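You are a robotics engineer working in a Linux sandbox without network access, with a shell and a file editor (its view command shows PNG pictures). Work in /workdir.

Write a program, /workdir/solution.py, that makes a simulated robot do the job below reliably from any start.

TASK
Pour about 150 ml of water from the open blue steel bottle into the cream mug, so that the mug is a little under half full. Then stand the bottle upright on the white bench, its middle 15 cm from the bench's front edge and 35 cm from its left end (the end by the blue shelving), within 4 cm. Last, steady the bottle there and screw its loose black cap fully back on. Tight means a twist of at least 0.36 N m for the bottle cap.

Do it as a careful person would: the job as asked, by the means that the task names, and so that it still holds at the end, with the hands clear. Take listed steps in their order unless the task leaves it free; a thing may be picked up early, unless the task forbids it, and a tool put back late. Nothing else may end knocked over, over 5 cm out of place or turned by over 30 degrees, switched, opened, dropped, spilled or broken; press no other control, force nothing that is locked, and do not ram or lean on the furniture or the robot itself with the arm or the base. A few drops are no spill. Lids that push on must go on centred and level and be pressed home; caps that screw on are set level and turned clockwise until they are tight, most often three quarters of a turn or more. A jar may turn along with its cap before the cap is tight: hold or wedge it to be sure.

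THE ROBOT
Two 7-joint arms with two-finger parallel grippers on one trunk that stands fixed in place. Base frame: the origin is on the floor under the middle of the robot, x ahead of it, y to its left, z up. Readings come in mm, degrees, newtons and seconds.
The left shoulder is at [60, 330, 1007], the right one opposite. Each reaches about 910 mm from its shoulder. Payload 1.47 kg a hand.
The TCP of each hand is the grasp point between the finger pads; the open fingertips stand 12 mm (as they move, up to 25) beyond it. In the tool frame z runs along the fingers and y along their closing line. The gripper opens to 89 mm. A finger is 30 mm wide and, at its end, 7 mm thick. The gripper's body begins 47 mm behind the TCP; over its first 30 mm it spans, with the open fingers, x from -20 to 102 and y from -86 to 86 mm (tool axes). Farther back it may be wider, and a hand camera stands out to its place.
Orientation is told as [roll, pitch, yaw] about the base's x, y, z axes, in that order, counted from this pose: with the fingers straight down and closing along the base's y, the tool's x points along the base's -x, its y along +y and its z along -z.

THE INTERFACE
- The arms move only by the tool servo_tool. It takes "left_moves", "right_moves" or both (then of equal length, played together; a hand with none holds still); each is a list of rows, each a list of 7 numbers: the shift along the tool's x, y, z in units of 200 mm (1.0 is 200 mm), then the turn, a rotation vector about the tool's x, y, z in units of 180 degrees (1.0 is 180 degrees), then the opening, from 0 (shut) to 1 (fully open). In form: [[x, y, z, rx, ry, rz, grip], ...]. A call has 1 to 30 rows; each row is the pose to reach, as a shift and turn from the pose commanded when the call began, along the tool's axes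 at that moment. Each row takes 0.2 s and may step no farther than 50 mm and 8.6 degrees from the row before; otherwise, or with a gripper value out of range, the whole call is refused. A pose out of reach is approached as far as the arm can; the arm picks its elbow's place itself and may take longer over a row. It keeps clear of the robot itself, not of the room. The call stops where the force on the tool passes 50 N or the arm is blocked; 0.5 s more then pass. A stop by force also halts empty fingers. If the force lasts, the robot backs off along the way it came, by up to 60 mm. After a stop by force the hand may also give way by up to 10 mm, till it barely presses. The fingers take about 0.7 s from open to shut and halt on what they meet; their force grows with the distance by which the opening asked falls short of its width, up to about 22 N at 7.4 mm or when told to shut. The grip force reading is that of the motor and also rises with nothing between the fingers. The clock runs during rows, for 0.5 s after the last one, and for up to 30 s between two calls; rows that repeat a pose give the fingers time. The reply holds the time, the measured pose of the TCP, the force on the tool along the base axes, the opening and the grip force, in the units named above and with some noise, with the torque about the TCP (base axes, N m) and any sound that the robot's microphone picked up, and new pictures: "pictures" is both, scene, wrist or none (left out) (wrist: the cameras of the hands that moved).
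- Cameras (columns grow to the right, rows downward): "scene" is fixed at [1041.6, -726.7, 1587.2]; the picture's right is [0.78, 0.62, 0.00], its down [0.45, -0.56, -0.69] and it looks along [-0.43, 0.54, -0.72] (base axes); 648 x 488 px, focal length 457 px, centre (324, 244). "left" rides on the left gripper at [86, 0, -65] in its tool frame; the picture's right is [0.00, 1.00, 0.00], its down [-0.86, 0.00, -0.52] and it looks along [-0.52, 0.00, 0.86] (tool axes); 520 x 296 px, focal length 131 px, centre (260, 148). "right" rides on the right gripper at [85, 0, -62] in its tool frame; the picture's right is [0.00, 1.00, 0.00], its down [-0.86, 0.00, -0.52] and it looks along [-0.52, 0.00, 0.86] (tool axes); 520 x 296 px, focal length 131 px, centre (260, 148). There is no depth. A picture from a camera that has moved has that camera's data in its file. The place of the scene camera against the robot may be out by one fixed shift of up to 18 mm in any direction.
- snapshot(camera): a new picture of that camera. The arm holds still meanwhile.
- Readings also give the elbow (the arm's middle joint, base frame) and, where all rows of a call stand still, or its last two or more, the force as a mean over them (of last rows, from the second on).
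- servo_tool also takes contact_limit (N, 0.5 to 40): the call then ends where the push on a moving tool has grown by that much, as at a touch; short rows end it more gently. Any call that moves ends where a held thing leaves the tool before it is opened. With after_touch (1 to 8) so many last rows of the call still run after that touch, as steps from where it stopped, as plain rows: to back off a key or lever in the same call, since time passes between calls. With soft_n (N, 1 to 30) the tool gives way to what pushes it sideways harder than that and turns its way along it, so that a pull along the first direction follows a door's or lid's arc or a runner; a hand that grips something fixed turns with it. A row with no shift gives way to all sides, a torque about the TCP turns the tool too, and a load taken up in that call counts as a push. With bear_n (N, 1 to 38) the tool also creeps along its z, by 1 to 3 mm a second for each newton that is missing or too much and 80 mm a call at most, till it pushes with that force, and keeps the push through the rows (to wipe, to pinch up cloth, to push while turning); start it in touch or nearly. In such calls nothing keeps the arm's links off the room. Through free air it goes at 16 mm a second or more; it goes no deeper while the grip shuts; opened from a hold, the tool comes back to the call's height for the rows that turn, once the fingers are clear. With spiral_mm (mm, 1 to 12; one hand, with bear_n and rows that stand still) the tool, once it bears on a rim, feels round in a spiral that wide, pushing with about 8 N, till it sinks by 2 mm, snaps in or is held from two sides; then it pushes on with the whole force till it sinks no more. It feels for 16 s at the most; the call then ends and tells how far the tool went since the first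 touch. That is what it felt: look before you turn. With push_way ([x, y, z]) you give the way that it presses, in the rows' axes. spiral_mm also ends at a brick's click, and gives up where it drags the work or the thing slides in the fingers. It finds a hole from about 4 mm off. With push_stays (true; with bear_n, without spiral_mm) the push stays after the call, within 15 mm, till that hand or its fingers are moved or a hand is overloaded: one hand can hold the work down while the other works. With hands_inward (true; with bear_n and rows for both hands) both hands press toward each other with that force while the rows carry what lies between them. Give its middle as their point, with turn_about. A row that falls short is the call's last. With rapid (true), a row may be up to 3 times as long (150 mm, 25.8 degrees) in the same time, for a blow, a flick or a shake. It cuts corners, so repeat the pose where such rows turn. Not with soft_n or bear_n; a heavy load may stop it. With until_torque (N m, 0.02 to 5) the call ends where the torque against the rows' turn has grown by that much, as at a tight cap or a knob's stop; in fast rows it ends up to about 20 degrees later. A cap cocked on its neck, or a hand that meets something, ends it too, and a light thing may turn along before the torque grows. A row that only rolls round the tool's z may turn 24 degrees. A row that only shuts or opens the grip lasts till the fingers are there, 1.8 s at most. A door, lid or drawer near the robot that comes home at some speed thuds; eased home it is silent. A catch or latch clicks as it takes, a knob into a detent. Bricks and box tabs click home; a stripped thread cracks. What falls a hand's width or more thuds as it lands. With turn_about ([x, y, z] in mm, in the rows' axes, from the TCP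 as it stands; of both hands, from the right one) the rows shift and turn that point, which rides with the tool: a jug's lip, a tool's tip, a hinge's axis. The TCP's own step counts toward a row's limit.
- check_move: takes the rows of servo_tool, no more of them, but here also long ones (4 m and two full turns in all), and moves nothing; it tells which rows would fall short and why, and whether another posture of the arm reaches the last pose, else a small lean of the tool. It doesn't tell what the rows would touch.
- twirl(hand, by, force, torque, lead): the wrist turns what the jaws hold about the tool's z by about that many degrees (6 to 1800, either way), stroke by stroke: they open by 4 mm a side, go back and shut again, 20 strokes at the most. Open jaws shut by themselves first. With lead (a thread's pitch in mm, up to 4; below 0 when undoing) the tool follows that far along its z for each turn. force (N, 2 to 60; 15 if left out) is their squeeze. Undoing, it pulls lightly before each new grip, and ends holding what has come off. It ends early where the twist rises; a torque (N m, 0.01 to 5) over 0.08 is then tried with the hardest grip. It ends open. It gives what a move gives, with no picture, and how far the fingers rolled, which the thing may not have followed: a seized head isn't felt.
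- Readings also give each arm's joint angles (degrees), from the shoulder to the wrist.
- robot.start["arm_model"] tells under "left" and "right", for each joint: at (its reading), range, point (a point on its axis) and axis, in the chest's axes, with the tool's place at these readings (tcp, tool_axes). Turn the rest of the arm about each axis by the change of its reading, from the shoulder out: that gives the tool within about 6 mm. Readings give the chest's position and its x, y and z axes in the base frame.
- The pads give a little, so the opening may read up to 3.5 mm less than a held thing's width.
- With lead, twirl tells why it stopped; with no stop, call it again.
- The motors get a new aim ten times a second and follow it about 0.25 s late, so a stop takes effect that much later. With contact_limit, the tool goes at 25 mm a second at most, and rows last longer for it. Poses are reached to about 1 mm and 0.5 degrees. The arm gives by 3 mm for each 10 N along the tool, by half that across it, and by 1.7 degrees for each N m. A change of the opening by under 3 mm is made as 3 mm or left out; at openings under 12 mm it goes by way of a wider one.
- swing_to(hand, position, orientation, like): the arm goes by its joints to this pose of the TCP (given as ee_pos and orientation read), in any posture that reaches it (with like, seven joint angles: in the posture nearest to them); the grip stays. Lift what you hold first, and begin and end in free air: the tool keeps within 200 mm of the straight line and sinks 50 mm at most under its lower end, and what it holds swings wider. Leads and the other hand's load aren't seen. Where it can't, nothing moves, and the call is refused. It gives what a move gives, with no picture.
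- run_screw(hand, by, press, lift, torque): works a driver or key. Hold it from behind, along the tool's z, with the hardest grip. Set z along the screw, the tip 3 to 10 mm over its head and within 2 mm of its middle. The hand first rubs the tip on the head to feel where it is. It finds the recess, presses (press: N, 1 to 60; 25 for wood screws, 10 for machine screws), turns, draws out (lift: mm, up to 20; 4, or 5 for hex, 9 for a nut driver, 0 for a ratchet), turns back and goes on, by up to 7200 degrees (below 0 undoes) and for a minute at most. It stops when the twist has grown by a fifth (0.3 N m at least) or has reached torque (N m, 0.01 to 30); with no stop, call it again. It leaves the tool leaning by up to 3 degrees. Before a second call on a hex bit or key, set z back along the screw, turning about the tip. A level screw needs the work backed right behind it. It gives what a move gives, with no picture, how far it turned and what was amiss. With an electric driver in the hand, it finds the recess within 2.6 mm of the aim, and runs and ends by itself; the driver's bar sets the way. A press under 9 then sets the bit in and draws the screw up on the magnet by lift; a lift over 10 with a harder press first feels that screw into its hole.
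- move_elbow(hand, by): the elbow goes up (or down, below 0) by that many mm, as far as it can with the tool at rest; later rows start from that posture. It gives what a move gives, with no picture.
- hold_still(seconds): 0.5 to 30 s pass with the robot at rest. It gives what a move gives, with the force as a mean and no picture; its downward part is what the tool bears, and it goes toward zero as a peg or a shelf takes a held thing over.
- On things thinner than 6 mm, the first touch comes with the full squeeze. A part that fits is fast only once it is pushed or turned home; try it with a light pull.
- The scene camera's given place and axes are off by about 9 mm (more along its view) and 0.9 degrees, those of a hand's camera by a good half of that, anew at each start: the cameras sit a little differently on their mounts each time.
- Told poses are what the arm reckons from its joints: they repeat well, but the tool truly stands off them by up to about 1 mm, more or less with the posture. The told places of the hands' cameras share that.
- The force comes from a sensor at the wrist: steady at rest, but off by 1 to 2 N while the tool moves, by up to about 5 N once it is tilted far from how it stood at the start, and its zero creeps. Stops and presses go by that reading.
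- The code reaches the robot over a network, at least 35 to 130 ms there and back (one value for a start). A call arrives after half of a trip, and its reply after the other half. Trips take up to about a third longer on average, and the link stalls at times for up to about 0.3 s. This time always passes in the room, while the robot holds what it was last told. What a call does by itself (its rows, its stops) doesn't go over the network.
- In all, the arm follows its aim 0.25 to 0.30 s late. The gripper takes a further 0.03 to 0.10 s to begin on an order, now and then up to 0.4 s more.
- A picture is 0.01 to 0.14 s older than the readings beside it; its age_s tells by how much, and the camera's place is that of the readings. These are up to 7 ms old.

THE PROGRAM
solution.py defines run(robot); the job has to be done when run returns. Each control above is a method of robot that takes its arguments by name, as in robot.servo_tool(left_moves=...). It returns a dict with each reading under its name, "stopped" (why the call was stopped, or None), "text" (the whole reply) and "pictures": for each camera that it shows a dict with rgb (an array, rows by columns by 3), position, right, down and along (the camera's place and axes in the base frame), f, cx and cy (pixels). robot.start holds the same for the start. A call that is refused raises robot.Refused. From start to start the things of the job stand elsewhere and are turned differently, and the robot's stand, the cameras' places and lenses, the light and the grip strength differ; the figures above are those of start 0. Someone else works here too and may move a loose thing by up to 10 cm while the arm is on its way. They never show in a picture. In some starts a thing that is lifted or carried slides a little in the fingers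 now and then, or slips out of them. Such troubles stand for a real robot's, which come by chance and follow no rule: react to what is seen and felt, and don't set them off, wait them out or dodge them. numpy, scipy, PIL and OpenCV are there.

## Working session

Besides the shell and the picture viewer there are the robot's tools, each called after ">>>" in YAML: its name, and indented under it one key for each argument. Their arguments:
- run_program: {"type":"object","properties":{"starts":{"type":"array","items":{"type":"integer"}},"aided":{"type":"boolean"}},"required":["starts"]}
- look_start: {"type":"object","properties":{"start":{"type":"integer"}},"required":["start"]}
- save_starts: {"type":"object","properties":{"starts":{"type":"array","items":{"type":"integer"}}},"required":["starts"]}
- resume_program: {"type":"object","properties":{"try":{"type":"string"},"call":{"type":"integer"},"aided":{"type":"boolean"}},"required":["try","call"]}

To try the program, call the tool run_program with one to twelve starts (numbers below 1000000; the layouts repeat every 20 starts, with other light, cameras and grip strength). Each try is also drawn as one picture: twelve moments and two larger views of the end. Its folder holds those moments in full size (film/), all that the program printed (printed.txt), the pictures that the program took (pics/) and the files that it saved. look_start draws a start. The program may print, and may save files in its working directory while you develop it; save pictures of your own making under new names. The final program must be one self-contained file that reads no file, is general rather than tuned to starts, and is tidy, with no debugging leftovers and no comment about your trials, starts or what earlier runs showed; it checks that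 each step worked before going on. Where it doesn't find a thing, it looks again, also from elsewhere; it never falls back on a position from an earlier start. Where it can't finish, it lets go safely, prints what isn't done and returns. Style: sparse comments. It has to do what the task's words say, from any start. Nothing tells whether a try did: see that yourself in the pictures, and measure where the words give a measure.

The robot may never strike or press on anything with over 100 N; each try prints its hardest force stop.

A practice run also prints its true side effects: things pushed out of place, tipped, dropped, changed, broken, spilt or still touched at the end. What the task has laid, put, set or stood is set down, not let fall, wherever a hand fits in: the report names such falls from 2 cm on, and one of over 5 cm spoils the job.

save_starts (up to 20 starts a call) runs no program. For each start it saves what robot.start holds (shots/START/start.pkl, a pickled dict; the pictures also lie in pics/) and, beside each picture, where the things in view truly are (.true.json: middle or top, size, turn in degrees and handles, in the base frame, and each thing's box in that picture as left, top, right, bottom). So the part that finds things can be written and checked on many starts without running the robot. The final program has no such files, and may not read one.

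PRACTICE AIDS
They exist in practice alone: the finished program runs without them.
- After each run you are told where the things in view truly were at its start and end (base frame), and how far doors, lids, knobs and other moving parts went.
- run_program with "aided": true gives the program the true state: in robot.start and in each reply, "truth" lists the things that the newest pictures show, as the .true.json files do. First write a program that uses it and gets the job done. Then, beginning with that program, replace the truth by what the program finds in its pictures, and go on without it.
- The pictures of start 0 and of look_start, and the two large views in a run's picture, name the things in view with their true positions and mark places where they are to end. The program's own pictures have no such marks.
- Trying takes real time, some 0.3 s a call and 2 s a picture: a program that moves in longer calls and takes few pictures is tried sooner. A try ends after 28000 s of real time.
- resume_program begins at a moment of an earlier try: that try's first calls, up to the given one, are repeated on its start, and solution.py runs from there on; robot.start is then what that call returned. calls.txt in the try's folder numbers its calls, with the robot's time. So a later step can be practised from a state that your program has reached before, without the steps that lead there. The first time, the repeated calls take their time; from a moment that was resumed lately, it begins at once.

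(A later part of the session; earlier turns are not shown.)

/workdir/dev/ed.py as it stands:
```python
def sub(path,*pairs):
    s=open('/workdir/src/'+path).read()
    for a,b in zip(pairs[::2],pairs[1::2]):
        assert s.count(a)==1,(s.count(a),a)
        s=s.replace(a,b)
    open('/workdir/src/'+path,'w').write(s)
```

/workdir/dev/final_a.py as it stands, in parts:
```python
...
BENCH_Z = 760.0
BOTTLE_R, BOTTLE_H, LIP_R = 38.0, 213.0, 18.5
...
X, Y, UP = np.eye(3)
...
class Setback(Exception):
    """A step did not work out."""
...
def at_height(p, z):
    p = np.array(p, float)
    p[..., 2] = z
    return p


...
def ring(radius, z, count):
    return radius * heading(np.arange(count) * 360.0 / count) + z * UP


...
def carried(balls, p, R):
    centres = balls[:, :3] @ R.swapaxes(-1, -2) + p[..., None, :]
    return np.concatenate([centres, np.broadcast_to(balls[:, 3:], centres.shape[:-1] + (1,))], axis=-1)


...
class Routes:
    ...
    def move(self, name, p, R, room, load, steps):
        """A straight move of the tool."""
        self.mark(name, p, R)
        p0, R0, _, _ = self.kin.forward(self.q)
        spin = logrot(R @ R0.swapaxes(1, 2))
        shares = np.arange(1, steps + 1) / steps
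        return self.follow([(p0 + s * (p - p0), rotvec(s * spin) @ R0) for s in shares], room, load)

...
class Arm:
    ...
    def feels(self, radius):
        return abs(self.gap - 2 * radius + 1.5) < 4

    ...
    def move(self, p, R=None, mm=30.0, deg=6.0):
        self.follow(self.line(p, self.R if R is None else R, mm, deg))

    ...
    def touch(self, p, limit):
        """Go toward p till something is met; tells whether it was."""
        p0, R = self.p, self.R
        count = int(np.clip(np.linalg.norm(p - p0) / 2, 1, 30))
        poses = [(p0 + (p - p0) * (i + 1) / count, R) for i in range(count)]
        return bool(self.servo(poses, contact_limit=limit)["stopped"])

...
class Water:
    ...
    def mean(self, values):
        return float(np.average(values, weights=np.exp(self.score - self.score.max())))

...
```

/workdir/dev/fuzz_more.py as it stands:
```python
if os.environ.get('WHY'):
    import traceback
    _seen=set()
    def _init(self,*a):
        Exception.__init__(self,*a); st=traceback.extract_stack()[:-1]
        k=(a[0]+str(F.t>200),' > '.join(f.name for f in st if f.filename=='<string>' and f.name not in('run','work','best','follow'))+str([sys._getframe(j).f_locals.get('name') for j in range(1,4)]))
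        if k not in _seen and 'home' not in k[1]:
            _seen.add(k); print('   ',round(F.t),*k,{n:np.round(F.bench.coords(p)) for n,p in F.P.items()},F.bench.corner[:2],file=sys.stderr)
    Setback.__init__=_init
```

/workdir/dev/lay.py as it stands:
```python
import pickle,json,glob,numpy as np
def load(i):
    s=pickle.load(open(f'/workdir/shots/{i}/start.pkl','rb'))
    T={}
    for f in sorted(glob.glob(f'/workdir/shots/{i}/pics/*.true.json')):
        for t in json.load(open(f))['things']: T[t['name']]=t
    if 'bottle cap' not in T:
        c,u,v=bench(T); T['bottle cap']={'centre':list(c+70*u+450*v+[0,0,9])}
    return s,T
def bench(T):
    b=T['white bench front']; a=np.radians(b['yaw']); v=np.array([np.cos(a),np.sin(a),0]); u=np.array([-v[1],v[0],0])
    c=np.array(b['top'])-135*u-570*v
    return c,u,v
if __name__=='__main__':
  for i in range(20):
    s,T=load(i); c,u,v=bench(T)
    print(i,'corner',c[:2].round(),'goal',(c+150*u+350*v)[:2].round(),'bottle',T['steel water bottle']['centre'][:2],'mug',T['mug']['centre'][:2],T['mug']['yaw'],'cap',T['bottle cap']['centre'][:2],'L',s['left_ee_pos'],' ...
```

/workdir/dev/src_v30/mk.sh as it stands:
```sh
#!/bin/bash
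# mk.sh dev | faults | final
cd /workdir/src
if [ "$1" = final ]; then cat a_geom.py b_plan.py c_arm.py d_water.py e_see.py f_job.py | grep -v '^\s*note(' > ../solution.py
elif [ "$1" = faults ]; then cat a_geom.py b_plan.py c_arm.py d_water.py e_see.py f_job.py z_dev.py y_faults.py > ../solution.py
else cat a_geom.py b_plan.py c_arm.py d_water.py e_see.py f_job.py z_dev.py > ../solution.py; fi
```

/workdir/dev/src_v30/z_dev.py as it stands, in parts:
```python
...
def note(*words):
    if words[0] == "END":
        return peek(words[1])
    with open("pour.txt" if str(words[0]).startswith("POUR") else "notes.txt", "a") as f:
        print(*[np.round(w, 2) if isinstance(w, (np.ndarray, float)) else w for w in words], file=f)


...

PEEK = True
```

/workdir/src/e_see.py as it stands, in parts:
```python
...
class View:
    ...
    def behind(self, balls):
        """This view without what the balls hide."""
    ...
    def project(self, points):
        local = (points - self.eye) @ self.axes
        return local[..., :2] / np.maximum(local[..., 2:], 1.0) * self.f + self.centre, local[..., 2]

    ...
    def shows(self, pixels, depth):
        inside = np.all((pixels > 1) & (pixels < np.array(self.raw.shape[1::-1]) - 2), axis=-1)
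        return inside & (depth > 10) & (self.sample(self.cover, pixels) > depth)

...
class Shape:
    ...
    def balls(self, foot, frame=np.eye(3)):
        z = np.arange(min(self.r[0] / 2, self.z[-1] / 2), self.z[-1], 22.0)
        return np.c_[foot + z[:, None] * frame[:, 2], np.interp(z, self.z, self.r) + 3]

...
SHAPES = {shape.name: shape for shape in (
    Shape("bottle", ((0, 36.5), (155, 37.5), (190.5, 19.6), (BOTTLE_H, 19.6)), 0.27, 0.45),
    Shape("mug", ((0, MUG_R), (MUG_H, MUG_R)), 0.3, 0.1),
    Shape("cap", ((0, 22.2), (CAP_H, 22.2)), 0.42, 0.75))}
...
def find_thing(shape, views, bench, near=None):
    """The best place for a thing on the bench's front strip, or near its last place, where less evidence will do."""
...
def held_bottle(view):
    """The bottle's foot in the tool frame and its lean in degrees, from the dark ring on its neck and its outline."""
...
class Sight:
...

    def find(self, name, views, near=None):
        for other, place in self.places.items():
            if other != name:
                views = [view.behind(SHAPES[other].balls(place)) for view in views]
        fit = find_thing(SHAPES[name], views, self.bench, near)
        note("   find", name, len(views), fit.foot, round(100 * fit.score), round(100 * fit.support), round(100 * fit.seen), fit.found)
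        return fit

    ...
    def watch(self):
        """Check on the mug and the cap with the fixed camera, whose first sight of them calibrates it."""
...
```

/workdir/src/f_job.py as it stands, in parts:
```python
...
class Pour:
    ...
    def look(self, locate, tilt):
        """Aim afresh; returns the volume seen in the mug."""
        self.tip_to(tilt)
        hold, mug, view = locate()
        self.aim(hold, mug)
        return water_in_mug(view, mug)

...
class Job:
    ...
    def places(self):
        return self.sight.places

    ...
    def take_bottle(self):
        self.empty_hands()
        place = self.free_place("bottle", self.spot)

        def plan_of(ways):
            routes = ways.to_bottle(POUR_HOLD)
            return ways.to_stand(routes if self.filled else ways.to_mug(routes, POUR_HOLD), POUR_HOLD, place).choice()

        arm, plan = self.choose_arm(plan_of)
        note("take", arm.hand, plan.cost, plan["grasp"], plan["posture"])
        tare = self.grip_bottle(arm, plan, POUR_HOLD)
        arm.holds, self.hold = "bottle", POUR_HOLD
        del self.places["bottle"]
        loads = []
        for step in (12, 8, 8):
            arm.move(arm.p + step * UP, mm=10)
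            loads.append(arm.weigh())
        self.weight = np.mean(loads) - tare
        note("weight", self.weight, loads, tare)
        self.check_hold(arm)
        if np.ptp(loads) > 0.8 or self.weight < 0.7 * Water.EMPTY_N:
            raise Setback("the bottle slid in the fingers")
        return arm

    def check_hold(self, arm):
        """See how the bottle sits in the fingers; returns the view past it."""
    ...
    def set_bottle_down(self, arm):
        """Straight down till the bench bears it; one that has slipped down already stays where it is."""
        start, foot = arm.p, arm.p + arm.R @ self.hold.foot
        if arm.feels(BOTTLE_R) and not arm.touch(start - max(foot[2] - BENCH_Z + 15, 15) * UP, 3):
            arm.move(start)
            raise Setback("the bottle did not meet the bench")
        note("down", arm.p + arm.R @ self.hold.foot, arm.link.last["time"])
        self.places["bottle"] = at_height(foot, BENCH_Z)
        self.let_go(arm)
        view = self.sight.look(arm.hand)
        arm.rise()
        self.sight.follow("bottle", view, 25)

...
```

```bash
cd /workdir/src; cat a_geom.py b_plan.py; cat y_faults.py
```

```text
"""Pour 150 ml from the bottle into the mug, stand the bottle on its spot and screw its cap on.

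Lengths are in mm, angles in degrees, volumes in ml, positions in the robot's base frame.
"""
import contextlib
import copy
import itertools
import math
import warnings

import cv2
import numpy as np
from scipy.ndimage import gaussian_filter1d, minimum_filter1d
from scipy.optimize import least_squares
from scipy.spatial.transform import Rotation

POUR_ML = 150.0
SPOT = (150.0, 350.0)           # from the bench's front edge and from its left end
TWIST = 0.58                    # N m at the wrist; well over what counts as tight
BENCH_Z = 760.0
BOTTLE_R, BOTTLE_H, LIP_R = 38.0, 213.0, 18.5
MUG_R, MUG_H, HANDLE_R = 39.0, 95.0, 78.0
MUG_INNER_R, MUG_FLOOR = 36.0, 7.5
CAP_R, CAP_H = 23.0, 18.0
FULL_GAP = 89.0
CLEAR_Z, HOVER_Z = BENCH_Z + 265, BENCH_Z + 340
CAP_ROOM = 116.0                # a hand gets down to the cap only so far from the bottle
CARRY_LOW, CARRY_HIGH = 35.0, 130.0

HANDS = ("left", "right")
X, Y, UP = np.eye(3)
FINGERS_DOWN = np.diag([-1.0, 1.0, -1.0])


class Setback(Exception):
    """A step did not work out."""


class NoWay(Setback):
    """No safe motion was found."""


class Moved(Setback):
    """A thing was seen at a new place, so the way to it has to be planned again."""


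# ---------------------------------------------------------------- geometry

def rotvec(v):
    return Rotation.from_rotvec(v).as_matrix()


def logrot(R):
    return Rotation.from_matrix(R).as_rotvec()


def turn(axis, deg):
    return rotvec(np.radians(deg)[..., None] * axis)


def unit(v):
    return v / np.linalg.norm(v, axis=-1, keepdims=True)


def apply(R, v):
    return (R @ np.asarray(v, float)[..., None])[..., 0]


def heading(deg):
    return apply(turn(UP, deg), X)


def bearing(v):
    return np.degrees(np.arctan2(v[..., 1], v[..., 0]))


def wrap(deg):
    return (deg + 180.0) % 360.0 - 180.0


def at_height(p, z):
    p = np.array(p, float)
    p[..., 2] = z
    return p


def apart(a, b):
    return float(np.hypot(a[0] - b[0], a[1] - b[1]))


def ring(radius, z, count):
    return radius * heading(np.arange(count) * 360.0 / count) + z * UP


def from_rpy(rpy):
    return Rotation.from_euler("xyz", rpy, degrees=True).as_matrix() @ FINGERS_DOWN


def to_rpy(R):
    with warnings.catch_warnings():
        warnings.simplefilter("ignore")
        return Rotation.from_matrix(R @ FINGERS_DOWN).as_euler("xyz", degrees=True).tolist()


def tool_axes(yaw, dip=90.0):
    """Fingers pointing along the heading yaw and dip degrees below the level."""
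    return turn(UP, yaw) @ turn(Y, dip - 90.0) @ FINGERS_DOWN


class Kinematics:
    """One arm's joints; works on many postures at once. Balked are the wrist places that the robot would not go to."""

    def __init__(self, model, chest):
        self.balked = []
        self.at = np.array(model["at"], float)
        self.axis = unit(np.array(model["axis"], float))
        self.point = np.array(model["point"], float) + chest
        self.low, self.high = np.array(model["range"], float).T
        self.tcp = np.array(model["tcp"], float) + chest
        self.axes = Rotation.from_matrix(np.array(model["tool_axes"], float).T).as_matrix()
        self.cross = np.cross(np.eye(3), self.axis[:, None])

    def forward(self, q):
        d = np.radians(q - self.at)[..., None, None]
        steps = np.eye(3) + np.sin(d) * self.cross + (1 - np.cos(d)) * (self.cross @ self.cross)
        R, t = np.eye(3), np.zeros((len(q), 3))
        joints, axes = np.empty((2, len(q), 7, 3))
        for i in range(7):
            joints[:, i] = R @ self.point[i] + t
            axes[:, i] = R @ self.axis[i]
            R = R @ steps[:, i]
            t = joints[:, i] - R @ self.point[i]
        return R @ self.tcp + t, R @ self.axes, joints, axes

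    def solve(self, q, p, R, rounds):
        """Least joint motion toward the poses, as the robot does it; also what is left to go."""
        for i in range(rounds + 1):
            tp, tR, joints, axes = self.forward(q)
            error = np.c_[(p - tp) / 300, logrot(R @ tR.swapaxes(1, 2))]
            size = np.linalg.norm(error, axis=1)
            if i == rounds:
                return q, size * 300
            J = np.concatenate([np.cross(axes, tp[:, None] - joints) / 300, axes], axis=2)
            error *= np.minimum(1, 0.5 / (size + 1e-9))[:, None]
            gram = J.swapaxes(1, 2) @ J + 1e-3 * np.eye(6)
            q = q + np.degrees(J @ np.linalg.solve(gram, error[..., None]))[..., 0]

    def links(self, q):
        """The tool's pose, and balls (x, y, z, radius) that cover the arm: upper arm, elbow, wrist and the rest."""
        p, R, joints, axes = self.forward(q)
        shoulder, elbow, wrist, back = joints[:, 1], joints[:, 3], joints[:, 5], joints[:, 6]
        along = unit(p - back)
        forearm = axes[:, 4] * np.sum((elbow - wrist) * axes[:, 4], axis=1)[:, None]
        balls = [((shoulder + elbow) / 2, 70), (elbow, 72), (wrist, 60), (back - 95 * along, 56),
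                 (back - 45 * along, 50), (back + 5 * along, 44)]
        balls += [(wrist + share * forearm, 58) for share in (0.2, 0.4, 0.6, 0.8)]
        return p, R, np.stack([np.c_[c, np.full(len(q), r)] for c, r in balls], axis=1)


def hand_balls(gap):
    """Balls that cover the gripper and its camera, in the tool frame; the fingers come first."""
    tip = 12 + 0.25 * (FULL_GAP - gap)
    sides = [(8, gap / 2 + 4, tip - 8, 8), (-8, gap / 2 + 4, tip - 8, 8), (0, gap / 2 + 7, -14, 16),
             (0, gap / 2 + 14, -38, 18), (0, gap / 4 + 43, -62, 22), (0, 30, -95, 38)]
    middle = [(86, 0, -65, 19), (62, 0, -85, 24), (70, 0, -110, 24), (-52, 0, -95, 26), (0, 0, -125, 44)]
    return np.array([(x, s * y, z, r) for x, y, z, r in sides for s in (1, -1)] + middle, float)


def carried(balls, p, R):
    centres = balls[:, :3] @ R.swapaxes(-1, -2) + p[..., None, :]
    return np.concatenate([centres, np.broadcast_to(balls[:, 3:], centres.shape[:-1] + (1,))], axis=-1)


class Bench:
    """The bench's frame: u runs in from the front edge, v along it from the left end."""

    def __init__(self, corner, yaw):
        self.corner, self.yaw = at_height(corner, BENCH_Z), yaw
        self.u, self.v = heading(yaw), heading(yaw - 90.0)

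    def point(self, u, v):
        return self.corner + np.multiply.outer(u, self.u) + np.multiply.outer(v, self.v)

    def coords(self, p):
        return (p - self.corner) @ self.u, (p - self.corner) @ self.v


class Room:
    """What a motion must keep clear of. Behind the bench's free front strip, clutter is assumed."""
    CLUTTER = ((255, 150, 40), (360, 0, 70), (285, 660, 160), (500, 0, 450), (0, 1280, 300))
    ROBOT = (((60, 330), 110, 330), ((60, -330), 110, 330), ((-40, 0), 45, 900))

    def __init__(self, bench, posts, balls):
        self.bench, self.posts, self.balls = bench, [*posts, *self.ROBOT], balls

    def gaps(self, balls, covered=0.0):
        """How far each ball is from its nearest obstacle, with the whole bench covered up to a height."""
        c, radius = balls[..., :3], balls[..., 3]
        x, y, z = c[..., 0], c[..., 1], c[..., 2] - BENCH_Z

        def gap(*beyond):
            return np.sqrt(sum(np.maximum(b, 0) ** 2 for b in beyond))

        gaps = [gap(x - 165, np.abs(y) - 455, z + 15), gap(x + 250)]
        gaps += [gap(np.hypot(x - p[0], y - p[1]) - r, z - height) for p, r, height in self.posts]
        if self.bench is None:
            gaps.append(gap(z - BOTTLE_H))
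        else:
            u, v = self.bench.coords(c)
            gaps += [gap(-u, -v, z - covered), gap(v + 330)]
            gaps += [gap(u0 - u, v0 - v, z - height) for u0, v0, height in self.CLUTTER]
        others = c @ (-2 * self.balls[:, :3].T) + np.sum(self.balls[:, :3] ** 2, axis=1)
        others = np.sqrt((others + np.sum(c * c, axis=-1, keepdims=True)).clip(0)) - self.balls[:, 3]
        return np.minimum(np.min(gaps, axis=0), others.min(axis=-1)) - radius


def posts_of(name, p):
    """A thing as upright cylinders: place, radius, height."""
    shapes = {"bottle": ((BOTTLE_R, 175), (22, BOTTLE_H + 6)), "cap": ((CAP_R, CAP_H),),
              "mug": ((MUG_R, MUG_H), (HANDLE_R, MUG_H - 10))}
    return [(p, r, height) for r, height in shapes[name]]


# ---------------------------------------------------------------- planning

def shortfall(value, good, least):
    """A cost that is 0 from good on, grows to 1 at least and is endless below that."""
    return np.where(value < least, np.inf, np.clip((good - value) / (good - least), 0, 1) ** 2)


class Routes:
    """Many possible motions of one arm, played through together, each with its cost, choices and named poses."""

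    def __init__(self, kin, q, cost=None, notes=None):
        self.kin, self.q = kin, np.atleast_2d(q)
        self.cost = np.zeros(len(self.q)) if cost is None else cost
        self.notes = notes or {}

    def __getitem__(self, key):
        return self.notes[key]

    def pose(self, name):
        return self[name + " place"], self[name + " axes"]

    def pick(self, index):
        return Routes(self.kin, self.q[index], self.cost[index], {k: v[index] for k, v in self.notes.items()})

    def best(self, count=None):
        order = np.argsort(self.cost)[:count]
        order = order[np.isfinite(self.cost[order])]
        if not len(order):
            raise NoWay("there is no safe way for the arm")
        return self.pick(order)

    def choice(self):
        """The cheapest route alone."""
        routes = self.best(1)
        routes.cost, routes.notes = routes.cost[0], {k: v[0] for k, v in routes.notes.items()}
        return routes

    def branch(self, **options):
        combos = np.array(list(itertools.product(*options.values())), float)
        routes = self.pick(np.repeat(np.arange(len(self.q)), len(combos)))
        routes.notes.update(zip(options, np.tile(combos, (len(self.q), 1)).T))
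        return routes

    def mark(self, name, p, R):
        count = len(self.q)
        self.notes[name + " place"] = np.broadcast_to(p, (count, 3))
        self.notes[name + " axes"] = np.broadcast_to(R, (count, 3, 3))

    def strain(self, q, room, load):
        p, R, links = self.kin.links(q)
        margin = np.minimum(q - self.kin.low, self.kin.high - q).min(axis=1)
        span = np.linalg.norm(links[:, 2, :3] - self.kin.point[1], axis=1)
        folded = np.linalg.norm(p - 60 * R[..., 2] - links[:, 0, :3], axis=1)
        balked = sum(np.linalg.norm(links[:, 2, :3] - place, axis=1) < 60 for place in self.kin.balked)
        return (shortfall(margin, 25, 4) + shortfall(650 - span, 25, 2) + shortfall(folded, 240, 180) + balked
                + shortfall(room.gaps(links[:, 1:]).min(axis=1), 40, 8)
                + shortfall(room.gaps(carried(load, p, R)).min(axis=1), 18, 1))

    def move(self, name, p, R, room, load, steps):
        """A straight move of the tool."""
        self.mark(name, p, R)
        p0, R0, _, _ = self.kin.forward(self.q)
        spin = logrot(R @ R0.swapaxes(1, 2))
        shares = np.arange(1, steps + 1) / steps
        return self.follow([(p0 + s * (p - p0), rotvec(s * spin) @ R0) for s in shares], room, load)

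    def follow(self, poses, room, load):
        worst = np.zeros(len(self.q))
        for p, R in poses:
            q, missed = self.kin.solve(self.q, p, R, 3)
            jump = np.abs(q - self.q).max(axis=1)
            cost = self.strain(q, room, load) + shortfall(50 - jump, 25, 0) + np.where(missed > 2, np.inf, 0)
            self.q, worst = q, np.maximum(worst, cost)
            self.cost = self.cost + jump / 1000
        self.cost = self.cost + worst
        return self.best()

    def enter(self, p, R, room, load):
        """A swing by the joints to the pose, into each kind of posture that reaches it."""
        self.mark("entry", p, R)
        routes = self.branch(upper=(-50, 0, 50), fore=(-150, -90, -30, 0, 30, 90, 150))
        p, R = routes.pose("entry")
        kin, start = self.kin, routes.q
        aim = bearing(p - 200 * R[..., 2] - kin.point[0]) * np.sign(kin.axis[0, 2])
        seed = np.zeros_like(start) + (0, 15, 0, 75, 0, 55, 0)
        seed[:, 0], seed[:, 2], seed[:, 4] = aim - 0.7 * routes["upper"], routes["upper"], routes["fore"]
        seed = np.where(((routes["upper"] == 0) & (routes["fore"] == 0))[:, None], start, seed)
        _, tR, _, axes = kin.forward(seed)
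        roll = np.sum(np.cross(tR[..., 1], R[..., 1]) * axes[:, 6], axis=1)
        seed[:, 6] += np.degrees(np.arctan2(roll, np.sum(tR[..., 1] * R[..., 1], axis=1)))
        q, missed = kin.solve(seed, p, R, 16)
        routes.q = routes.notes["posture"] = wrap(q)
        routes.cost = routes.cost + np.where(missed > 1, np.inf, routes.strain(routes.q, room, load))
        _, lean, twist, _, _, wrist, _ = routes.q.T
        routes.cost += shortfall(82 - np.abs(lean), 24, 0) + shortfall(180 - np.abs(twist), 100, 0)
        routes.cost += shortfall(wrist + 15, 30, 0)
        routes.notes["start"] = start
        routes = routes.best()
        start, sweep = routes["start"], routes.q - routes["start"]
        free = []
        for share in np.arange(10) / 10:
            tp, tR, links = kin.links(start + share * sweep)
            free.append(room.gaps(np.concatenate([links[:, 1:], carried(load, tp, tR)], axis=1), BOTTLE_H))
        least = np.minimum(20, free[0] - 5)
        routes.cost += shortfall(np.min(free, axis=0), least + 45, least).max(axis=1) + np.abs(sweep).max(axis=1) / 600
        return routes.best()


class Hold:
    """How the bottle sits in a hand that grips it from the side, camera up: its foot in the tool frame."""
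    FRAME = np.column_stack([-UP, Y, X])

    def __init__(self, foot):
        self.foot = np.array(foot, float)
        body = [(0, 0, z, r) for z, r in ((40, 38), (70, 38), (100, 38), (140, 38), (170, 30), (200, 23))]
        body = np.vstack([np.c_[ring(BOTTLE_R - 8, 8, 10), np.full(10, 9.0)], body])
        self.balls = np.vstack([hand_balls(2 * BOTTLE_R), carried(body, self.foot, self.FRAME)])

    def upright(self, place, yaw):
        """The tool's pose that has the bottle upright with its foot at place."""
        R = tool_axes(yaw + 180.0, 180.0)
        return place - apply(R, self.foot), R

    def pouring(self, side):
        """Tilts and tool poses of a roll about the fingers' axis, for yaw 0 and a mug at the origin.

        The lip comes to just short of the mug's middle, as low as hand and bottle allow.
        """
        rolls = np.arange(0.0, 125.0)
        R = self.upright(np.zeros(3), 0.0)[1] @ turn(UP, side * rolls)
        axis = R[..., 0]
        tilts = np.degrees(np.arccos(np.clip(axis[:, 2], -1, 1)))
        toward = unit(at_height(np.vstack([axis[1:2], axis[1:]]), 0))
        downhill = toward * axis[:, 2:] - UP * np.sin(np.radians(tilts))[:, None]
        lip = R @ self.foot + BOTTLE_H * axis + LIP_R * downhill
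        p = -np.interp(tilts, (0, 50), (120, 12))[:, None] * toward - lip + (MUG_H + 25) * UP
        balls = carried(self.balls, p, R)
        rise = (CARRY_LOW + balls[..., 3] - balls[..., 2]).max(axis=1).clip(0)
        for _, radius, height in posts_of("mug", None):
            beside = np.maximum(np.hypot(balls[..., 0], balls[..., 1]) - radius, 0)
            reach = (balls[..., 3] + 15) ** 2 - beside ** 2
            need = np.where(reach > 0, height + np.sqrt(reach.clip(0)) - balls[..., 2], 0)
            rise = np.maximum(rise, need.max(axis=1))
        z = (p[:, 2] + rise - 2.0 * np.abs(rolls[:, None] - rolls)).max(axis=1)
        return tilts, at_height(p, z), R



# ---------------------------------------------------------------- fault injection (development only)
import os
FAULTS = ["seat", "twirl", "bottle late", "cap", "late 8", "late 11", "late 14", "late 17", "late 20", "late 23"]


def pick_fault(robot):
    seed = int(np.asarray(robot.start["pictures"]["scene"]["rgb"]).sum())
    for k in range(len(FAULTS)):
        try:
            os.mkdir(f"/tmp/fault_{BATCH}_{k}")
            return FAULTS[k], np.random.default_rng(seed)
        except FileExistsError:
            pass
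        except OSError:
            break
    return FAULTS[seed % len(FAULTS)], np.random.default_rng(seed)


def once(cls, name, before=None, after=None, skip=0, times=1):
    original, count = getattr(cls, name), [0]

    def wrapper(self, *a, **k):
        count[0] += 1
        active = skip < count[0] <= skip + times
        if active and before:
            before(self, *a)
        out = original(self, *a, **k)
        return after(self, out) if active and after else out
    setattr(cls, name, wrapper)


plain_run = run


def run(robot):
    fault, rng = pick_fault(robot)
    print("FAULT", fault)
    note("FAULT", fault)

    def shift(name):
        def do(job, *a):
            for _ in range(200):
                p = job.places[name] + rng.uniform(55, 100) * heading(rng.uniform(0, 360))
                u, v = job.sight.bench.coords(p)
                if 50 < u < 200 and all(apart(p, q) > 125 for n, q in job.places.items() if n != name) and (name == "bottle" or apart(p, job.spot) > 135):
                    break
            note("FAULT shifts", name, job.places[name], p)
            job.places[name] = p
        return do

    def fail(*a):
        raise Setback("injected")
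    if fault == "bottle":
        once(Job, "take_bottle", shift("bottle"))
    if fault == "bottle late":
        once(Job, "fetch_cap", shift("mug"))
        def nudge(job, *a):
            job.places["bottle"] = job.places["bottle"] + 28 * heading(rng.uniform(0, 360))
        once(Job, "screw_cap", nudge)
    if fault.startswith("mug"):
        once(Job, "fill_mug", shift("mug"))
        if "blind" in fault:
            Sight.watch = lambda self: None
    if fault == "cap":
        once(Job, "fetch_cap", shift("cap"))
    if fault == "seat":
        plain, count = find_neck, [0]
        def off(view, foot):
            count[0] += 1
            return plain(view, foot) + (13 if count[0] <= 3 else 0) * heading(rng.uniform(0, 360))
        globals()["find_neck"] = off
    if fault == "twirl":
        once(Job, "tighten_cap", after=lambda job, out: False)
    if fault == "off spot":
        once(Job, "free_place", after=lambda job, out: out)
        plain_stand, count = Job.stand_bottle, [0]
        def stand(job, arm, place, careful=True):
            count[0] += 1
            plain_stand(job, arm, place - (55 if count[0] == 1 else 0) * job.sight.bench.v, careful)
        Job.stand_bottle = stand
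    if fault == "hold":
        once(Job, "check_hold", after=fail, skip=int(rng.integers(1, 6)))
        once(Job, "check_cap", after=fail, skip=int(rng.integers(0, 3)))
    if fault == "calls":
        first = int(rng.integers(8, 60))
        for at in (first, first + int(rng.integers(30, 70)), first + int(rng.integers(110, 150))):
            note("FAULT at", at)
            once(Arm, "follow", after=fail, skip=at)
    if fault.startswith("late"):
        once(Job, "screw_cap", lambda job: once(Arm, "follow", after=fail, skip=int(fault[5:])))
    plain_run(robot)


BATCH = "c"
PEEK = False
```

```bash
cd /workdir/dev; cat fuzz.py; cat r1.py; ls /workdir /workdir/tries 2>/dev/null | tail -60
```

```text
"""kinematic stand-in with perfect sight: python3 fuzz.py mode seeds..."""
import sys,time,os,types,io
sys.path.insert(0,'/workdir/dev')
import lay
NOTES=[]
def note(*a): NOTES.append(a)
for f in ('a_geom','b_plan','c_arm','d_water','e_see','f_job'): exec(open(os.environ.get('SRC','/workdir/src')+f'/{f}.py').read())
np.set_printoptions(precision=1,suppress=True,linewidth=200)
class Fake:
    class Refused(Exception): pass
    def __init__(s,i,mode,rng):
        st,T=lay.load(i); s.start={k:v for k,v in st.items() if k!='pictures'}; s.t=0; s.mode=mode; s.rng=rng
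        c,u,v=lay.bench(T); s.bench=Bench(c,float(bearing(u)))
        s.P={'bottle':at_height(T['steel water bottle']['centre'],760),'cap':at_height(T['bottle cap']['centre'],760),
             'mug':at_height(np.array(T['mug']['centre'])-19*heading(T['mug']['yaw']),760)}
        s.k={h:Kinematics(st['arm_model'][h],np.array(st['chest position'])) for h in HANDS}
        s.q={h:np.array([st[h+'_joint angles']]) for h in HANDS}; s.gap={h:89 for h in HANDS}; s.held={}; s.V=s.V0=rng.uniform(250,450); s.worst=(99,''); s.arms=(999,); s.capped=False; s.log=[]; s.up=-1 if mode=='flip' else 1
    def move_thing(s,n,lo=50,hi=100):
        for _ in range(500):
            p=s.P[n]+s.rng.uniform(lo,hi)*heading(s.rng.uniform(0,360)); u,v=s.bench.coords(p)
            r={'bottle':38,'cap':23,'mug':55}
            if r[n]<u<250 and v>r[n] and all(apart(p,q)>r[n]+r[m]+10 for m,q in s.P.items() if m!=n): break
        s.P[n]=p; s.log.append((n,np.round(s.bench.coords(p)).tolist()))
    def pose(s,h):
        p,R,_,_=s.k[h].forward(s.q[h]); return p[0],R[0]
    def check(s,h):
        p,R,L=s.k[h].links(s.q[h]); B=np.vstack([L[0][1:],carried(hand_balls(s.gap[h]),p[0],R[0])[8:]])
        o=HANDS[h=='left']; po,Ro,Lo=s.k[o].links(s.q[o]); O=np.vstack([Lo[0],carried(hand_balls(s.gap[o]),po[0],Ro[0])]); A=np.vstack([L[0],carried(hand_balls(s.gap[h]),p[0],R[0])])
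        G=np.linalg.norm(A[:,None,:3]-O[:,:3],axis=2)-A[:,3:]-O[:,3]
        if G.min()<s.arms[0]: s.arms=(round(G.min()),h,*map(int,np.unravel_index(G.argmin(),G.shape)),round(s.t))
        for n,c in s.P.items():
            if any(v[0]==n for v in s.held.values()) or (n=='cap' and s.capped): continue
            for _,r,hh in posts_of(n,c):
                g=(np.hypot((np.hypot(*(B[:,:2]-c[:2]).T)-r).clip(0),(B[:,2]-760-hh).clip(0))-B[:,3]).min()
                if g<s.worst[0]: s.worst=(round(g),n,round(s.t))
    def reply(s,**kw):
        o=dict(time=s.t,stopped=None,pictures={})
        for h in HANDS:
            p,R=s.pose(h)
            o.update({h+'_ee_pos':p,h+'_orientation':to_rpy(R),h+'_finger_gap':s.gap[h],h+'_joint angles':s.q[h][0],h+'_mean force':[0,0,0],h+'_force':[0,0,0]})
            if h in s.held:
                n,c=s.held[h]; s.P[n]=p+R@c
                if n=='bottle':
                    th=np.degrees(np.arccos(np.clip(R[2,0],-1,1)))
                    if th>20:
                        for _ in range(10): s.V-=(s.t-s.t0)/10*4*np.interp(s.V,Water.holds(th,Water.HEADS),Water.HEADS)
                    o[h+'_mean force']=[0,0,-1.53-s.V*.00981]
        s.t0=s.t; o.update(kw); return o
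    def servo_tool(s,left_moves=None,right_moves=None,**kw):
        h='left' if left_moves else 'right'; rows=np.array(left_moves or right_moves); p0,R0=s.pose(h); stopped=None
        d=np.diff(np.vstack([np.zeros(7),rows]),axis=0)
        if np.linalg.norm(d[:,:3],axis=1).max()>0.25: raise s.Refused('step')
        Rs=rotvec(np.vstack([np.zeros(3),rows[:,3:6]])*np.pi); assert np.degrees(np.linalg.norm(logrot(Rs[1:]@Rs[:-1].swapaxes(1,2)),axis=1)).max()<8.6
        if 'bear_n' in kw: rows[:,2]+=15/200
        for r in rows:
            q,m=s.k[h].solve(s.q[h],(p0+R0@r[:3]*200)[None],(R0@rotvec(r[3:6]*np.pi))[None],4); s.q[h]=np.clip(q,s.k[h].low,s.k[h].high); s.t+=.2; s.check(h)
            p,R=s.pose(h)
            if h in s.held and 'contact_limit' in kw and (p+R@s.held[h][1])[2]<759.5: stopped='touch'; break
        s.t+=.5; g=rows[-1,6]*89; p,R=s.pose(h)
        if g>50 and h in s.held:
            n=s.held.pop(h)[0]
            if n=='bottle' or s.P[n][2]<800: s.P[n]=at_height(s.P[n],760)
        for n,w,z in(('cap',45.6,20),('bottle',74.5,105)):
            if g<w and np.linalg.norm(s.P[n]+z*UP-p)<30 and h not in s.held and not(n=='cap' and (s.capped or abs(R[2,2])<0.5)): s.held[h]=(n,R.T@(s.P[n]-p))
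        if g<45 and h not in s.held and abs(R[2,2])<0.5:
            for o in list(s.held):
                po,Ro=s.pose(o)
                if s.held[o][0]=='cap' and np.linalg.norm(po+35*Ro[:,2]-p)<8: s.held[h]=('cap',26.5*UP); s.up*=-1
        s.gap[h]=(45.6 if 'cap' in s.held[h][0] else 74.5) if h in s.held else g
        if s.mode=='drop' and not s.log and s.held.get(h,[0])[0]=='cap' and p[2]>1000:
            s.held.pop(h); s.P['cap']=at_height(s.P['cap'],760); s.move_thing('cap',0,200); s.up=s.rng.choice([-1,1]); s.log.append(int(s.up)); s.gap[h]=0; stopped='left the tool'
        return s.reply(stopped=stopped)
    def swing_to(s,hand,position,orientation,like):
        q0=s.q[hand]
        for f in np.arange(1,9)/8: s.q[hand]=q0+f*(np.array([like])-q0); s.check(hand)
        s.t+=2; return s.reply()
    def hold_still(s,seconds): s.t+=seconds; return s.reply()
    def twirl(s,hand,**kw): s.held.pop(hand,None); s.gap[hand]=68; s.capped=True; return s.reply(stopped='torque',**{'fingers rolled':260})
NS=types.SimpleNamespace
def look(self,c):
    a=self.arms.get(c); v=NS(hand=c,tool=a and (a.p,a.R)); v.behind=lambda b:v; return v
def take_in(self,views,names): self.bench=F.bench; self.places={n:at_height(F.P[n],760) for n in names}; return []
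def find(self,n,views,near=None): return NS(found=near is None or apart(F.P[n],near)<140,foot=F.P[n])
def watch(self):
    for n in ('mug','cap'):
        if n in self.places and apart(self.places[n],F.P[n])>20: self.places[n]=at_height(F.P[n],760); raise Moved(n+' moved')
Sight.look,Sight.take_in,Sight.find,Sight.watch=look,take_in,find,watch
def held_bottle(v): return NS(found=True,grip_foot=F.held[v.hand][1],lean=0,score=1,support=1,foot=F.P['bottle'],frame=np.eye(3))
def held_cap(v,foot,d): return foot
def upside_down(v,foot): return F.up<0
def find_neck(v,foot): return F.P['bottle']+BOTTLE_H*UP
def water_in_mug(v,m): return F.V0-F.V
plain_go=Job.go
def go(self,arm,plan):
    who=sys._getframe(1).f_code.co_name
    if not F.log and (F.mode,who) in (('cap','take_cap'),('cap0','grip_bottle'),('mug','grip_bottle'),('bottle','grip_bottle')): F.move_thing(F.mode.rstrip('0'))
    if not F.log and F.mode=='late' and who=='grip_bottle' and self.holding('cap'): F.move_thing('bottle')
    plain_go(self,arm,plan)
Job.go=go
exec(open('/workdir/dev/fuzz_more.py').read())
if __name__=='__main__':
  for mode in sys.argv[1].split(','):
   for i in range(int(sys.argv[2]),int(sys.argv[3])):
    t=time.time(); F=Fake(i%20,mode,np.random.default_rng(i)); NOTES.clear(); out=io.StringIO()
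    try:
        with contextlib.redirect_stdout(out): run(F)
    except Exception as e:
        import traceback; traceback.print_exc()
    L=out.getvalue().strip().split('\n'); ok=F.capped and apart(F.P['bottle'],F.bench.point(*SPOT))<32 and abs(F.V0-F.V-150)<10 and F.up>0
    S=[l[9:-1] for l in L[:-1]]
    print('ok ' if ok else 'BAD',mode,i,F.log,'ml %.0f'%(F.V0-F.V),'t %.0f'%F.t,'gap',F.worst,F.arms,'cpu %.0f'%(time.time()-t),{s:S.count(s) for s in S if 'moved' not in s or S.count(s)>1} or '',[round(float(n[2]),1) for n in NOTES if n[0] in('take','cap')],[(round(float(n[1]),1),round(float(n[2])),float(n[3]),float(n[4])-760,round(float(n[6]))) for n in NOTES if n[0]=='steady' and len(n)>6] ,flush=True)
import sys,glob,json
sys.path.insert(0,'/workdir/dev')
def note(*a): pass
for f in ('a_geom','b_plan','c_arm','d_water','e_see'): exec(open(f'/workdir/src/{f}.py').read())
from PIL import Image,ImageDraw
np.set_printoptions(precision=0,suppress=True)
tiles=[]
for d,cap,corner in (('033_start327412',(570,100),(500,550)),('033_start549674',(570,100),(500,550))):
    cam=Camera(1.0); cap=np.array([*cap,760.]); bench=Bench(np.array([*corner,760.]),0.)
    for j in sorted(glob.glob(f'/workdir/runs/{d}/pics/*scene.json'))[1:12]:
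        pic=json.load(open(j)); im=Image.open(j[:-4]+'png').convert('RGB'); pic['rgb']=np.array(im); v=View(pic,cam,np.zeros((0,4)))
        f=find_thing(SHAPES['cap'],[v],bench,cap)
        if not cam.calibrated: cam.mount[:3]-=at_height(f.foot-cap,0)@v.axes; cam.calibrated=True; continue
        print(d,j[-14:],f.foot,round(f.score,2),round(f.support,2),f.found)
        if f.found and apart(f.foot,cap)>20 and len(tiles)<3:
            (a,b),_=v.project(np.array([f.foot+9*UP,cap+9*UP])); D=ImageDraw.Draw(im)
            D.ellipse([*(a-16),*(a+16)],outline='red'); D.ellipse([*(b-16),*(b+16)],outline='lime'); tiles.append(im.crop((*(b-100),*(b+100))).resize((400,400)))
S=Image.new('RGB',(400*len(tiles),400))
for i,t in enumerate(tiles): S.paste(t,(400*i,0))
S.save('fail2.png')
/workdir:
__pycache__
dev
pics
runs
shots
solution.py
src
start0
```

```bash
cd /workdir/src; cp -r /workdir/src /workdir/dev/src_v31; PYTHONPATH=/workdir/dev python3 - <<'E'
from ed import sub
sub('e_see.py','''    def find(self, name, views, near=None):
        for other, place in self.places.items():
            if other != name:
                views = [view.behind(SHAPES[other].balls(place)) for view in views]
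        fit = find_thing(SHAPES[name], views, self.bench, near)
''','''    def past_others(self, name, view):
        for other, place in self.places.items():
            if other != name:
                view = view.behind(SHAPES[other].balls(place))
        return view

    def in_plain_view(self, name, view):
        """Whether little hides the place where a thing is thought to be."""
        rim = self.places[name] + ring(SHAPES[name].r[-1], SHAPES[name].z[-1], 12)
        return self.past_others(name, view).shows(*view.project(rim)).mean() > 0.8

    def find(self, name, views, near=None):
        fit = find_thing(SHAPES[name], [self.past_others(name, view) for view in views], self.bench, near)
''','''    def watch(self):
        """Check on the mug and the cap with the fixed camera, whose first sight of them calibrates it."""
        view = self.look("scene")
        fits = {name: self.find(name, [view], self.places[name]) for name in ("mug", "cap") if name in self.places}
''','''    def watch(self, load=np.zeros((0, 4))):
        """Check on the mug and the cap with the fixed camera, whose first sight of them calibrates it."""
        view = self.look("scene").behind(load)
        fits = {name: self.find(name, [view], self.places[name]) for name in ("mug", "cap")
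                if name in self.places and self.in_plain_view(name, view)}
''')
sub('f_job.py','''                self.check_hold(arm)
                self.sight.watch()
''','''                self.check_hold(arm)
                self.sight.watch(carried(self.hold.balls, arm.p, arm.R) + (0, 0, 0, 15))
''','''        if arm.feels(BOTTLE_R) and not arm.touch(start - max(foot[2] - BENCH_Z + 15, 15) * UP, 3):
            arm.move(start)
            raise Setback("the bottle did not meet the bench")
''','''        if arm.feels(BOTTLE_R):
            met = arm.touch(start - max(foot[2] - BENCH_Z + 15, 15) * UP, 3)
            fit = held_bottle(self.sight.look(arm.hand))
            perched = fit.found and fit.foot[2] - BOTTLE_R * math.sin(math.radians(fit.lean)) > BENCH_Z + 10
            note("   footing", met, fit.found, fit.foot, fit.lean)
            if met and perched:
                self.places["cap"] = at_height(foot, BENCH_Z)
            if perched or not met:
                arm.move(start)
                raise Setback("the bottle did not meet the bench")
''')
sub('z_dev.py','PEEK = True','PEEK = False')
sub('y_faults.py','Sight.watch = lambda self: None','Sight.watch = lambda self, *a: None')
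E
sed -i 's/^def watch(self):/def watch(self,*a):/' ../dev/fuzz.py; cat ../dev/fuzz_more.py; ./mk.sh dev; cd ../dev; OMP_NUM_THREADS=1 python3 fuzz.py none 0 3
```

```text
if os.environ.get('WHY'):
    import traceback
    _seen=set()
    def _init(self,*a):
        Exception.__init__(self,*a); st=traceback.extract_stack()[:-1]
        k=(a[0]+str(F.t>200),' > '.join(f.name for f in st if f.filename=='<string>' and f.name not in('run','work','best','follow'))+str([sys._getframe(j).f_locals.get('name') for j in range(1,4)]))
        if k not in _seen and 'home' not in k[1]:
            _seen.add(k); print('   ',round(F.t),*k,{n:np.round(F.bench.coords(p)) for n,p in F.P.items()},F.bench.corner[:2],file=sys.stderr)
    Setback.__init__=_init
ok  none 0 [] ml 147 t 244 gap (8, 'bottle', 221) (37, 'right', 11, 18, 204) cpu 7  [0.5, 1.8] [(1.4, 12, 170.0, 210.0, 200)]
ok  none 1 [] ml 156 t 250 gap (8, 'bottle', 226) (25, 'left', 12, 22, 235) cpu 8  [0.5, 0.7] [(0.5, 84, 170.0, 340.0, -160)]
ok  none 2 [] ml 155 t 249 gap (8, 'bottle', 226) (43, 'right', 22, 13, 225) cpu 7  [0.5, 1.0] [(0.6, 14, 240.0, 340.0, 200)]
```

>>> run_program:
  starts: [327412,549674]
  aided: true

```text
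start 327412: the program ran to its end; ended at 334 s after 247 calls; force stops 0; side effects: none; picture: runs/034_start327412/film.png
truly, at the start (base frame, mm): steel water bottle middle [662.0, 56.0, 866.0], turned -137.0 degrees; mug middle [556.0, -268.0, 807.0], turned 56.0 degrees; white bench front top [635.0, -20.0, 760.0], turned -90.0 degrees; bottle cap middle [570.0, 100.0, 769.0], turned -90.0 degrees
truly, at the end (base frame, mm): steel water bottle middle [650.0, 201.0, 866.0], turned -123.0 degrees; mug middle [556.0, -268.0, 807.0], turned 56.0 degrees; white bench front top [635.0, -20.0, 760.0], turned -90.0 degrees; bottle cap middle [650.0, 201.0, 968.0], turned 16.0 degrees; nail brush middle [805.0, 200.0, 777.0], turned -66.0 degrees; sponge middle [808.0, 340.0, 776.0]; sticker backing card middle [815.0, 60.0, 761.0], turned -90.0 degrees; detector switch middle [868.0, 50.0, 796.0], slid to 0.0 (shut 0.0, open 16.0)
truly, parts that move: detector switch slides from 0 (shut) to 16 (open) mm: 0 at the start, 0 to 0 on the way, 0 at the end; boot tongue turns from 0 (shut) to 75 (open) degrees: -0 at the start, -0 to -0 on the way, -0 at the end; count key slides from 0 (shut) to 6 (open) mm: -0 at the start, -0 to -0 on the way, -0 at the end
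Done: about 147 ml poured.

start 549674: the program ran to its end; ended at 340 s after 239 calls; force stops 0; side effects: none; picture: runs/034_start549674/film.png
truly, at the start (base frame, mm): steel water bottle middle [575.0, 231.0, 866.0], turned -155.0 degrees; mug middle [613.0, -12.0, 807.0], turned 31.0 degrees; white bench front top [635.0, -20.0, 760.0], turned -90.0 degrees; bottle cap middle [570.0, 100.0, 769.0], turned -90.0 degrees
truly, at the end (base frame, mm): steel water bottle middle [648.0, 203.0, 866.0], turned 178.0 degrees; mug middle [613.0, -12.0, 807.0], turned 31.0 degrees; bottle cap middle [648.0, 203.0, 968.0], turned -27.0 degrees; nail brush middle [805.0, 200.0, 777.0], turned -66.0 degrees; sponge middle [808.0, 340.0, 776.0]; sticker backing card middle [815.0, 60.0, 761.0], turned -90.0 degrees; detector switch middle [868.0, 50.0, 796.0], slid to 0.0 (shut 0.0, open 16.0)
truly, parts that move: detector switch slides from 0 (shut) to 16 (open) mm: 0 at the start, 0 to 0 on the way, 0 at the end
Done: about 149 ml poured.
```

```bash
cd /workdir/runs; for d in 034_start327412 034_start549674; do echo == $d; grep -n -E "find (cap|mug) 1|footing|SETBACK|take|down|to stand" $d/notes.txt | head -70; done; cat 033_start549674/printed.txt
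```

```text
== 034_start327412
17:   find mug 12 [ 547.06 -284.27  759.51] 73 60 940 True
18:   find cap 12 [570.38 100.04 759.86] 88 97 1141 True
19:   find mug 1 [ 533.33 -289.19  759.99] 66 67 100 True
20:   find cap 1 [558.49  94.38 760.01] 72 100 100 True
25:take left 0.46 20.58 [  42.16   11.02    9.55  115.18 -102.17   76.66  127.19]
29:   find mug 1 [ 546.07 -283.67  760.  ] 65 68 100 True
30:   find cap 1 [571.38  99.76 760.01] 74 99 97 True
41:   find mug 1 [ 546.03 -283.51  760.  ] 66 64 100 True
42:   find cap 1 [571.17  99.57 760.01] 80 100 100 True
44:   find mug 1 [ 546.19 -283.53  760.  ] 65 68 84 True
45:   find cap 1 [571.18  99.56 760.01] 80 100 100 True
47:   find mug 1 [ 545.05 -283.28  759.99] 39 45 51 True
50:   find mug 1 [ 544.72 -283.11  760.04] 44 37 52 True
53:   find mug 1 [ 545.02 -283.04  760.06] 49 38 54 True
56:   find mug 1 [ 545.47 -283.15  760.08] 39 42 52 True
60:   find mug 1 [ 544.57 -283.19  760.04] 40 37 52 True
63:   find mug 1 [ 544.79 -283.53  760.  ] 51 38 53 True
66:   find mug 1 [ 545.2  -282.99  760.07] 40 42 52 True
71:to stand 0.08 47.76 [649.77 200.11 914.02]
73:   find mug 1 [ 546.73 -283.68  760.  ] 62 58 100 True
75:   find mug 1 [ 546.92 -283.48  760.  ] 59 56 100 True
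76:   footing True True [652.51 202.64 759.9 ] 0.62
77:down [652.   201.74 759.31] 203.9
83:   find mug 1 [ 546.59 -283.6   760.  ] 63 58 100 True
84:   find cap 1 [571.17  99.57 760.01] 80 100 100 True
85:   find cap 1 [571.18 100.58 759.99] 80 100 100 True
86:   find cap 1 [570.75 100.33 760.03] 74 99 100 True
87:   find cap 1 [570.94 100.07 759.96] 69 100 100 True
97:   find mug 1 [ 546.78 -283.54  760.  ] 62 57 100 True
== 034_start549674
17:   find mug 12 [598.88 -20.62 760.27] 66 61 1070 True
18:   find cap 12 [570.37 100.92 759.86] 87 100 1136 True
19:   find mug 1 [599.49 -16.22 759.98] 64 70 100 True
20:   find cap 1 [572.92 102.62 760.  ] 80 100 100 True
24:take left 0.57 49.21 [-19.45  21.17  78.59 121.69 -96.11 116.25 127.87]
28:   find mug 1 [598.37 -19.61 759.98] 66 75 100 True
29:   find cap 1 [571.32  99.55 760.  ] 72 100 94 True
40:   find mug 1 [598.09 -19.36 759.98] 65 72 100 True
42:   find mug 1 [598.05 -19.25 759.99] 67 77 86 True
44:   find mug 1 [598.27 -22.35 760.06] 42 41 51 True
47:   find mug 1 [597.99 -21.79 760.12] 55 40 50 True
50:   find mug 1 [598.05 -22.01 760.09] 52 46 52 True
53:   find mug 1 [598.44 -22.   760.05] 53 44 52 True
57:   find mug 1 [597.59 -21.61 759.94] 54 46 49 True
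60:   find mug 1 [597.82 -21.72 759.98] 51 49 52 True
63:   find mug 1 [598.11 -21.93 760.15] 53 44 52 True
68:to stand 0.12 32.87 [650.56 202.18 912.8 ]
70:   find mug 1 [598.15 -19.33 759.99] 65 68 100 True
71:   footing True True [651.88 202.96 760.49] 0.47
72:down [651.71 202.46 760.8 ] 209.8
79:   find mug 1 [598.21 -19.32 760.  ] 62 62 100 True
80:   find cap 1 [571.29  99.57 760.  ] 78 100 100 True
81:   find cap 1 [570.57 100.29 760.02] 80 100 100 True
82:   find cap 1 [570.42  99.96 760.04] 78 100 100 True
83:   find cap 1 [570.09  99.72 760.08] 61 100 100 True
Setback: the cap has moved.
Setback: the cap has moved.
Done: about 151 ml poured.
```

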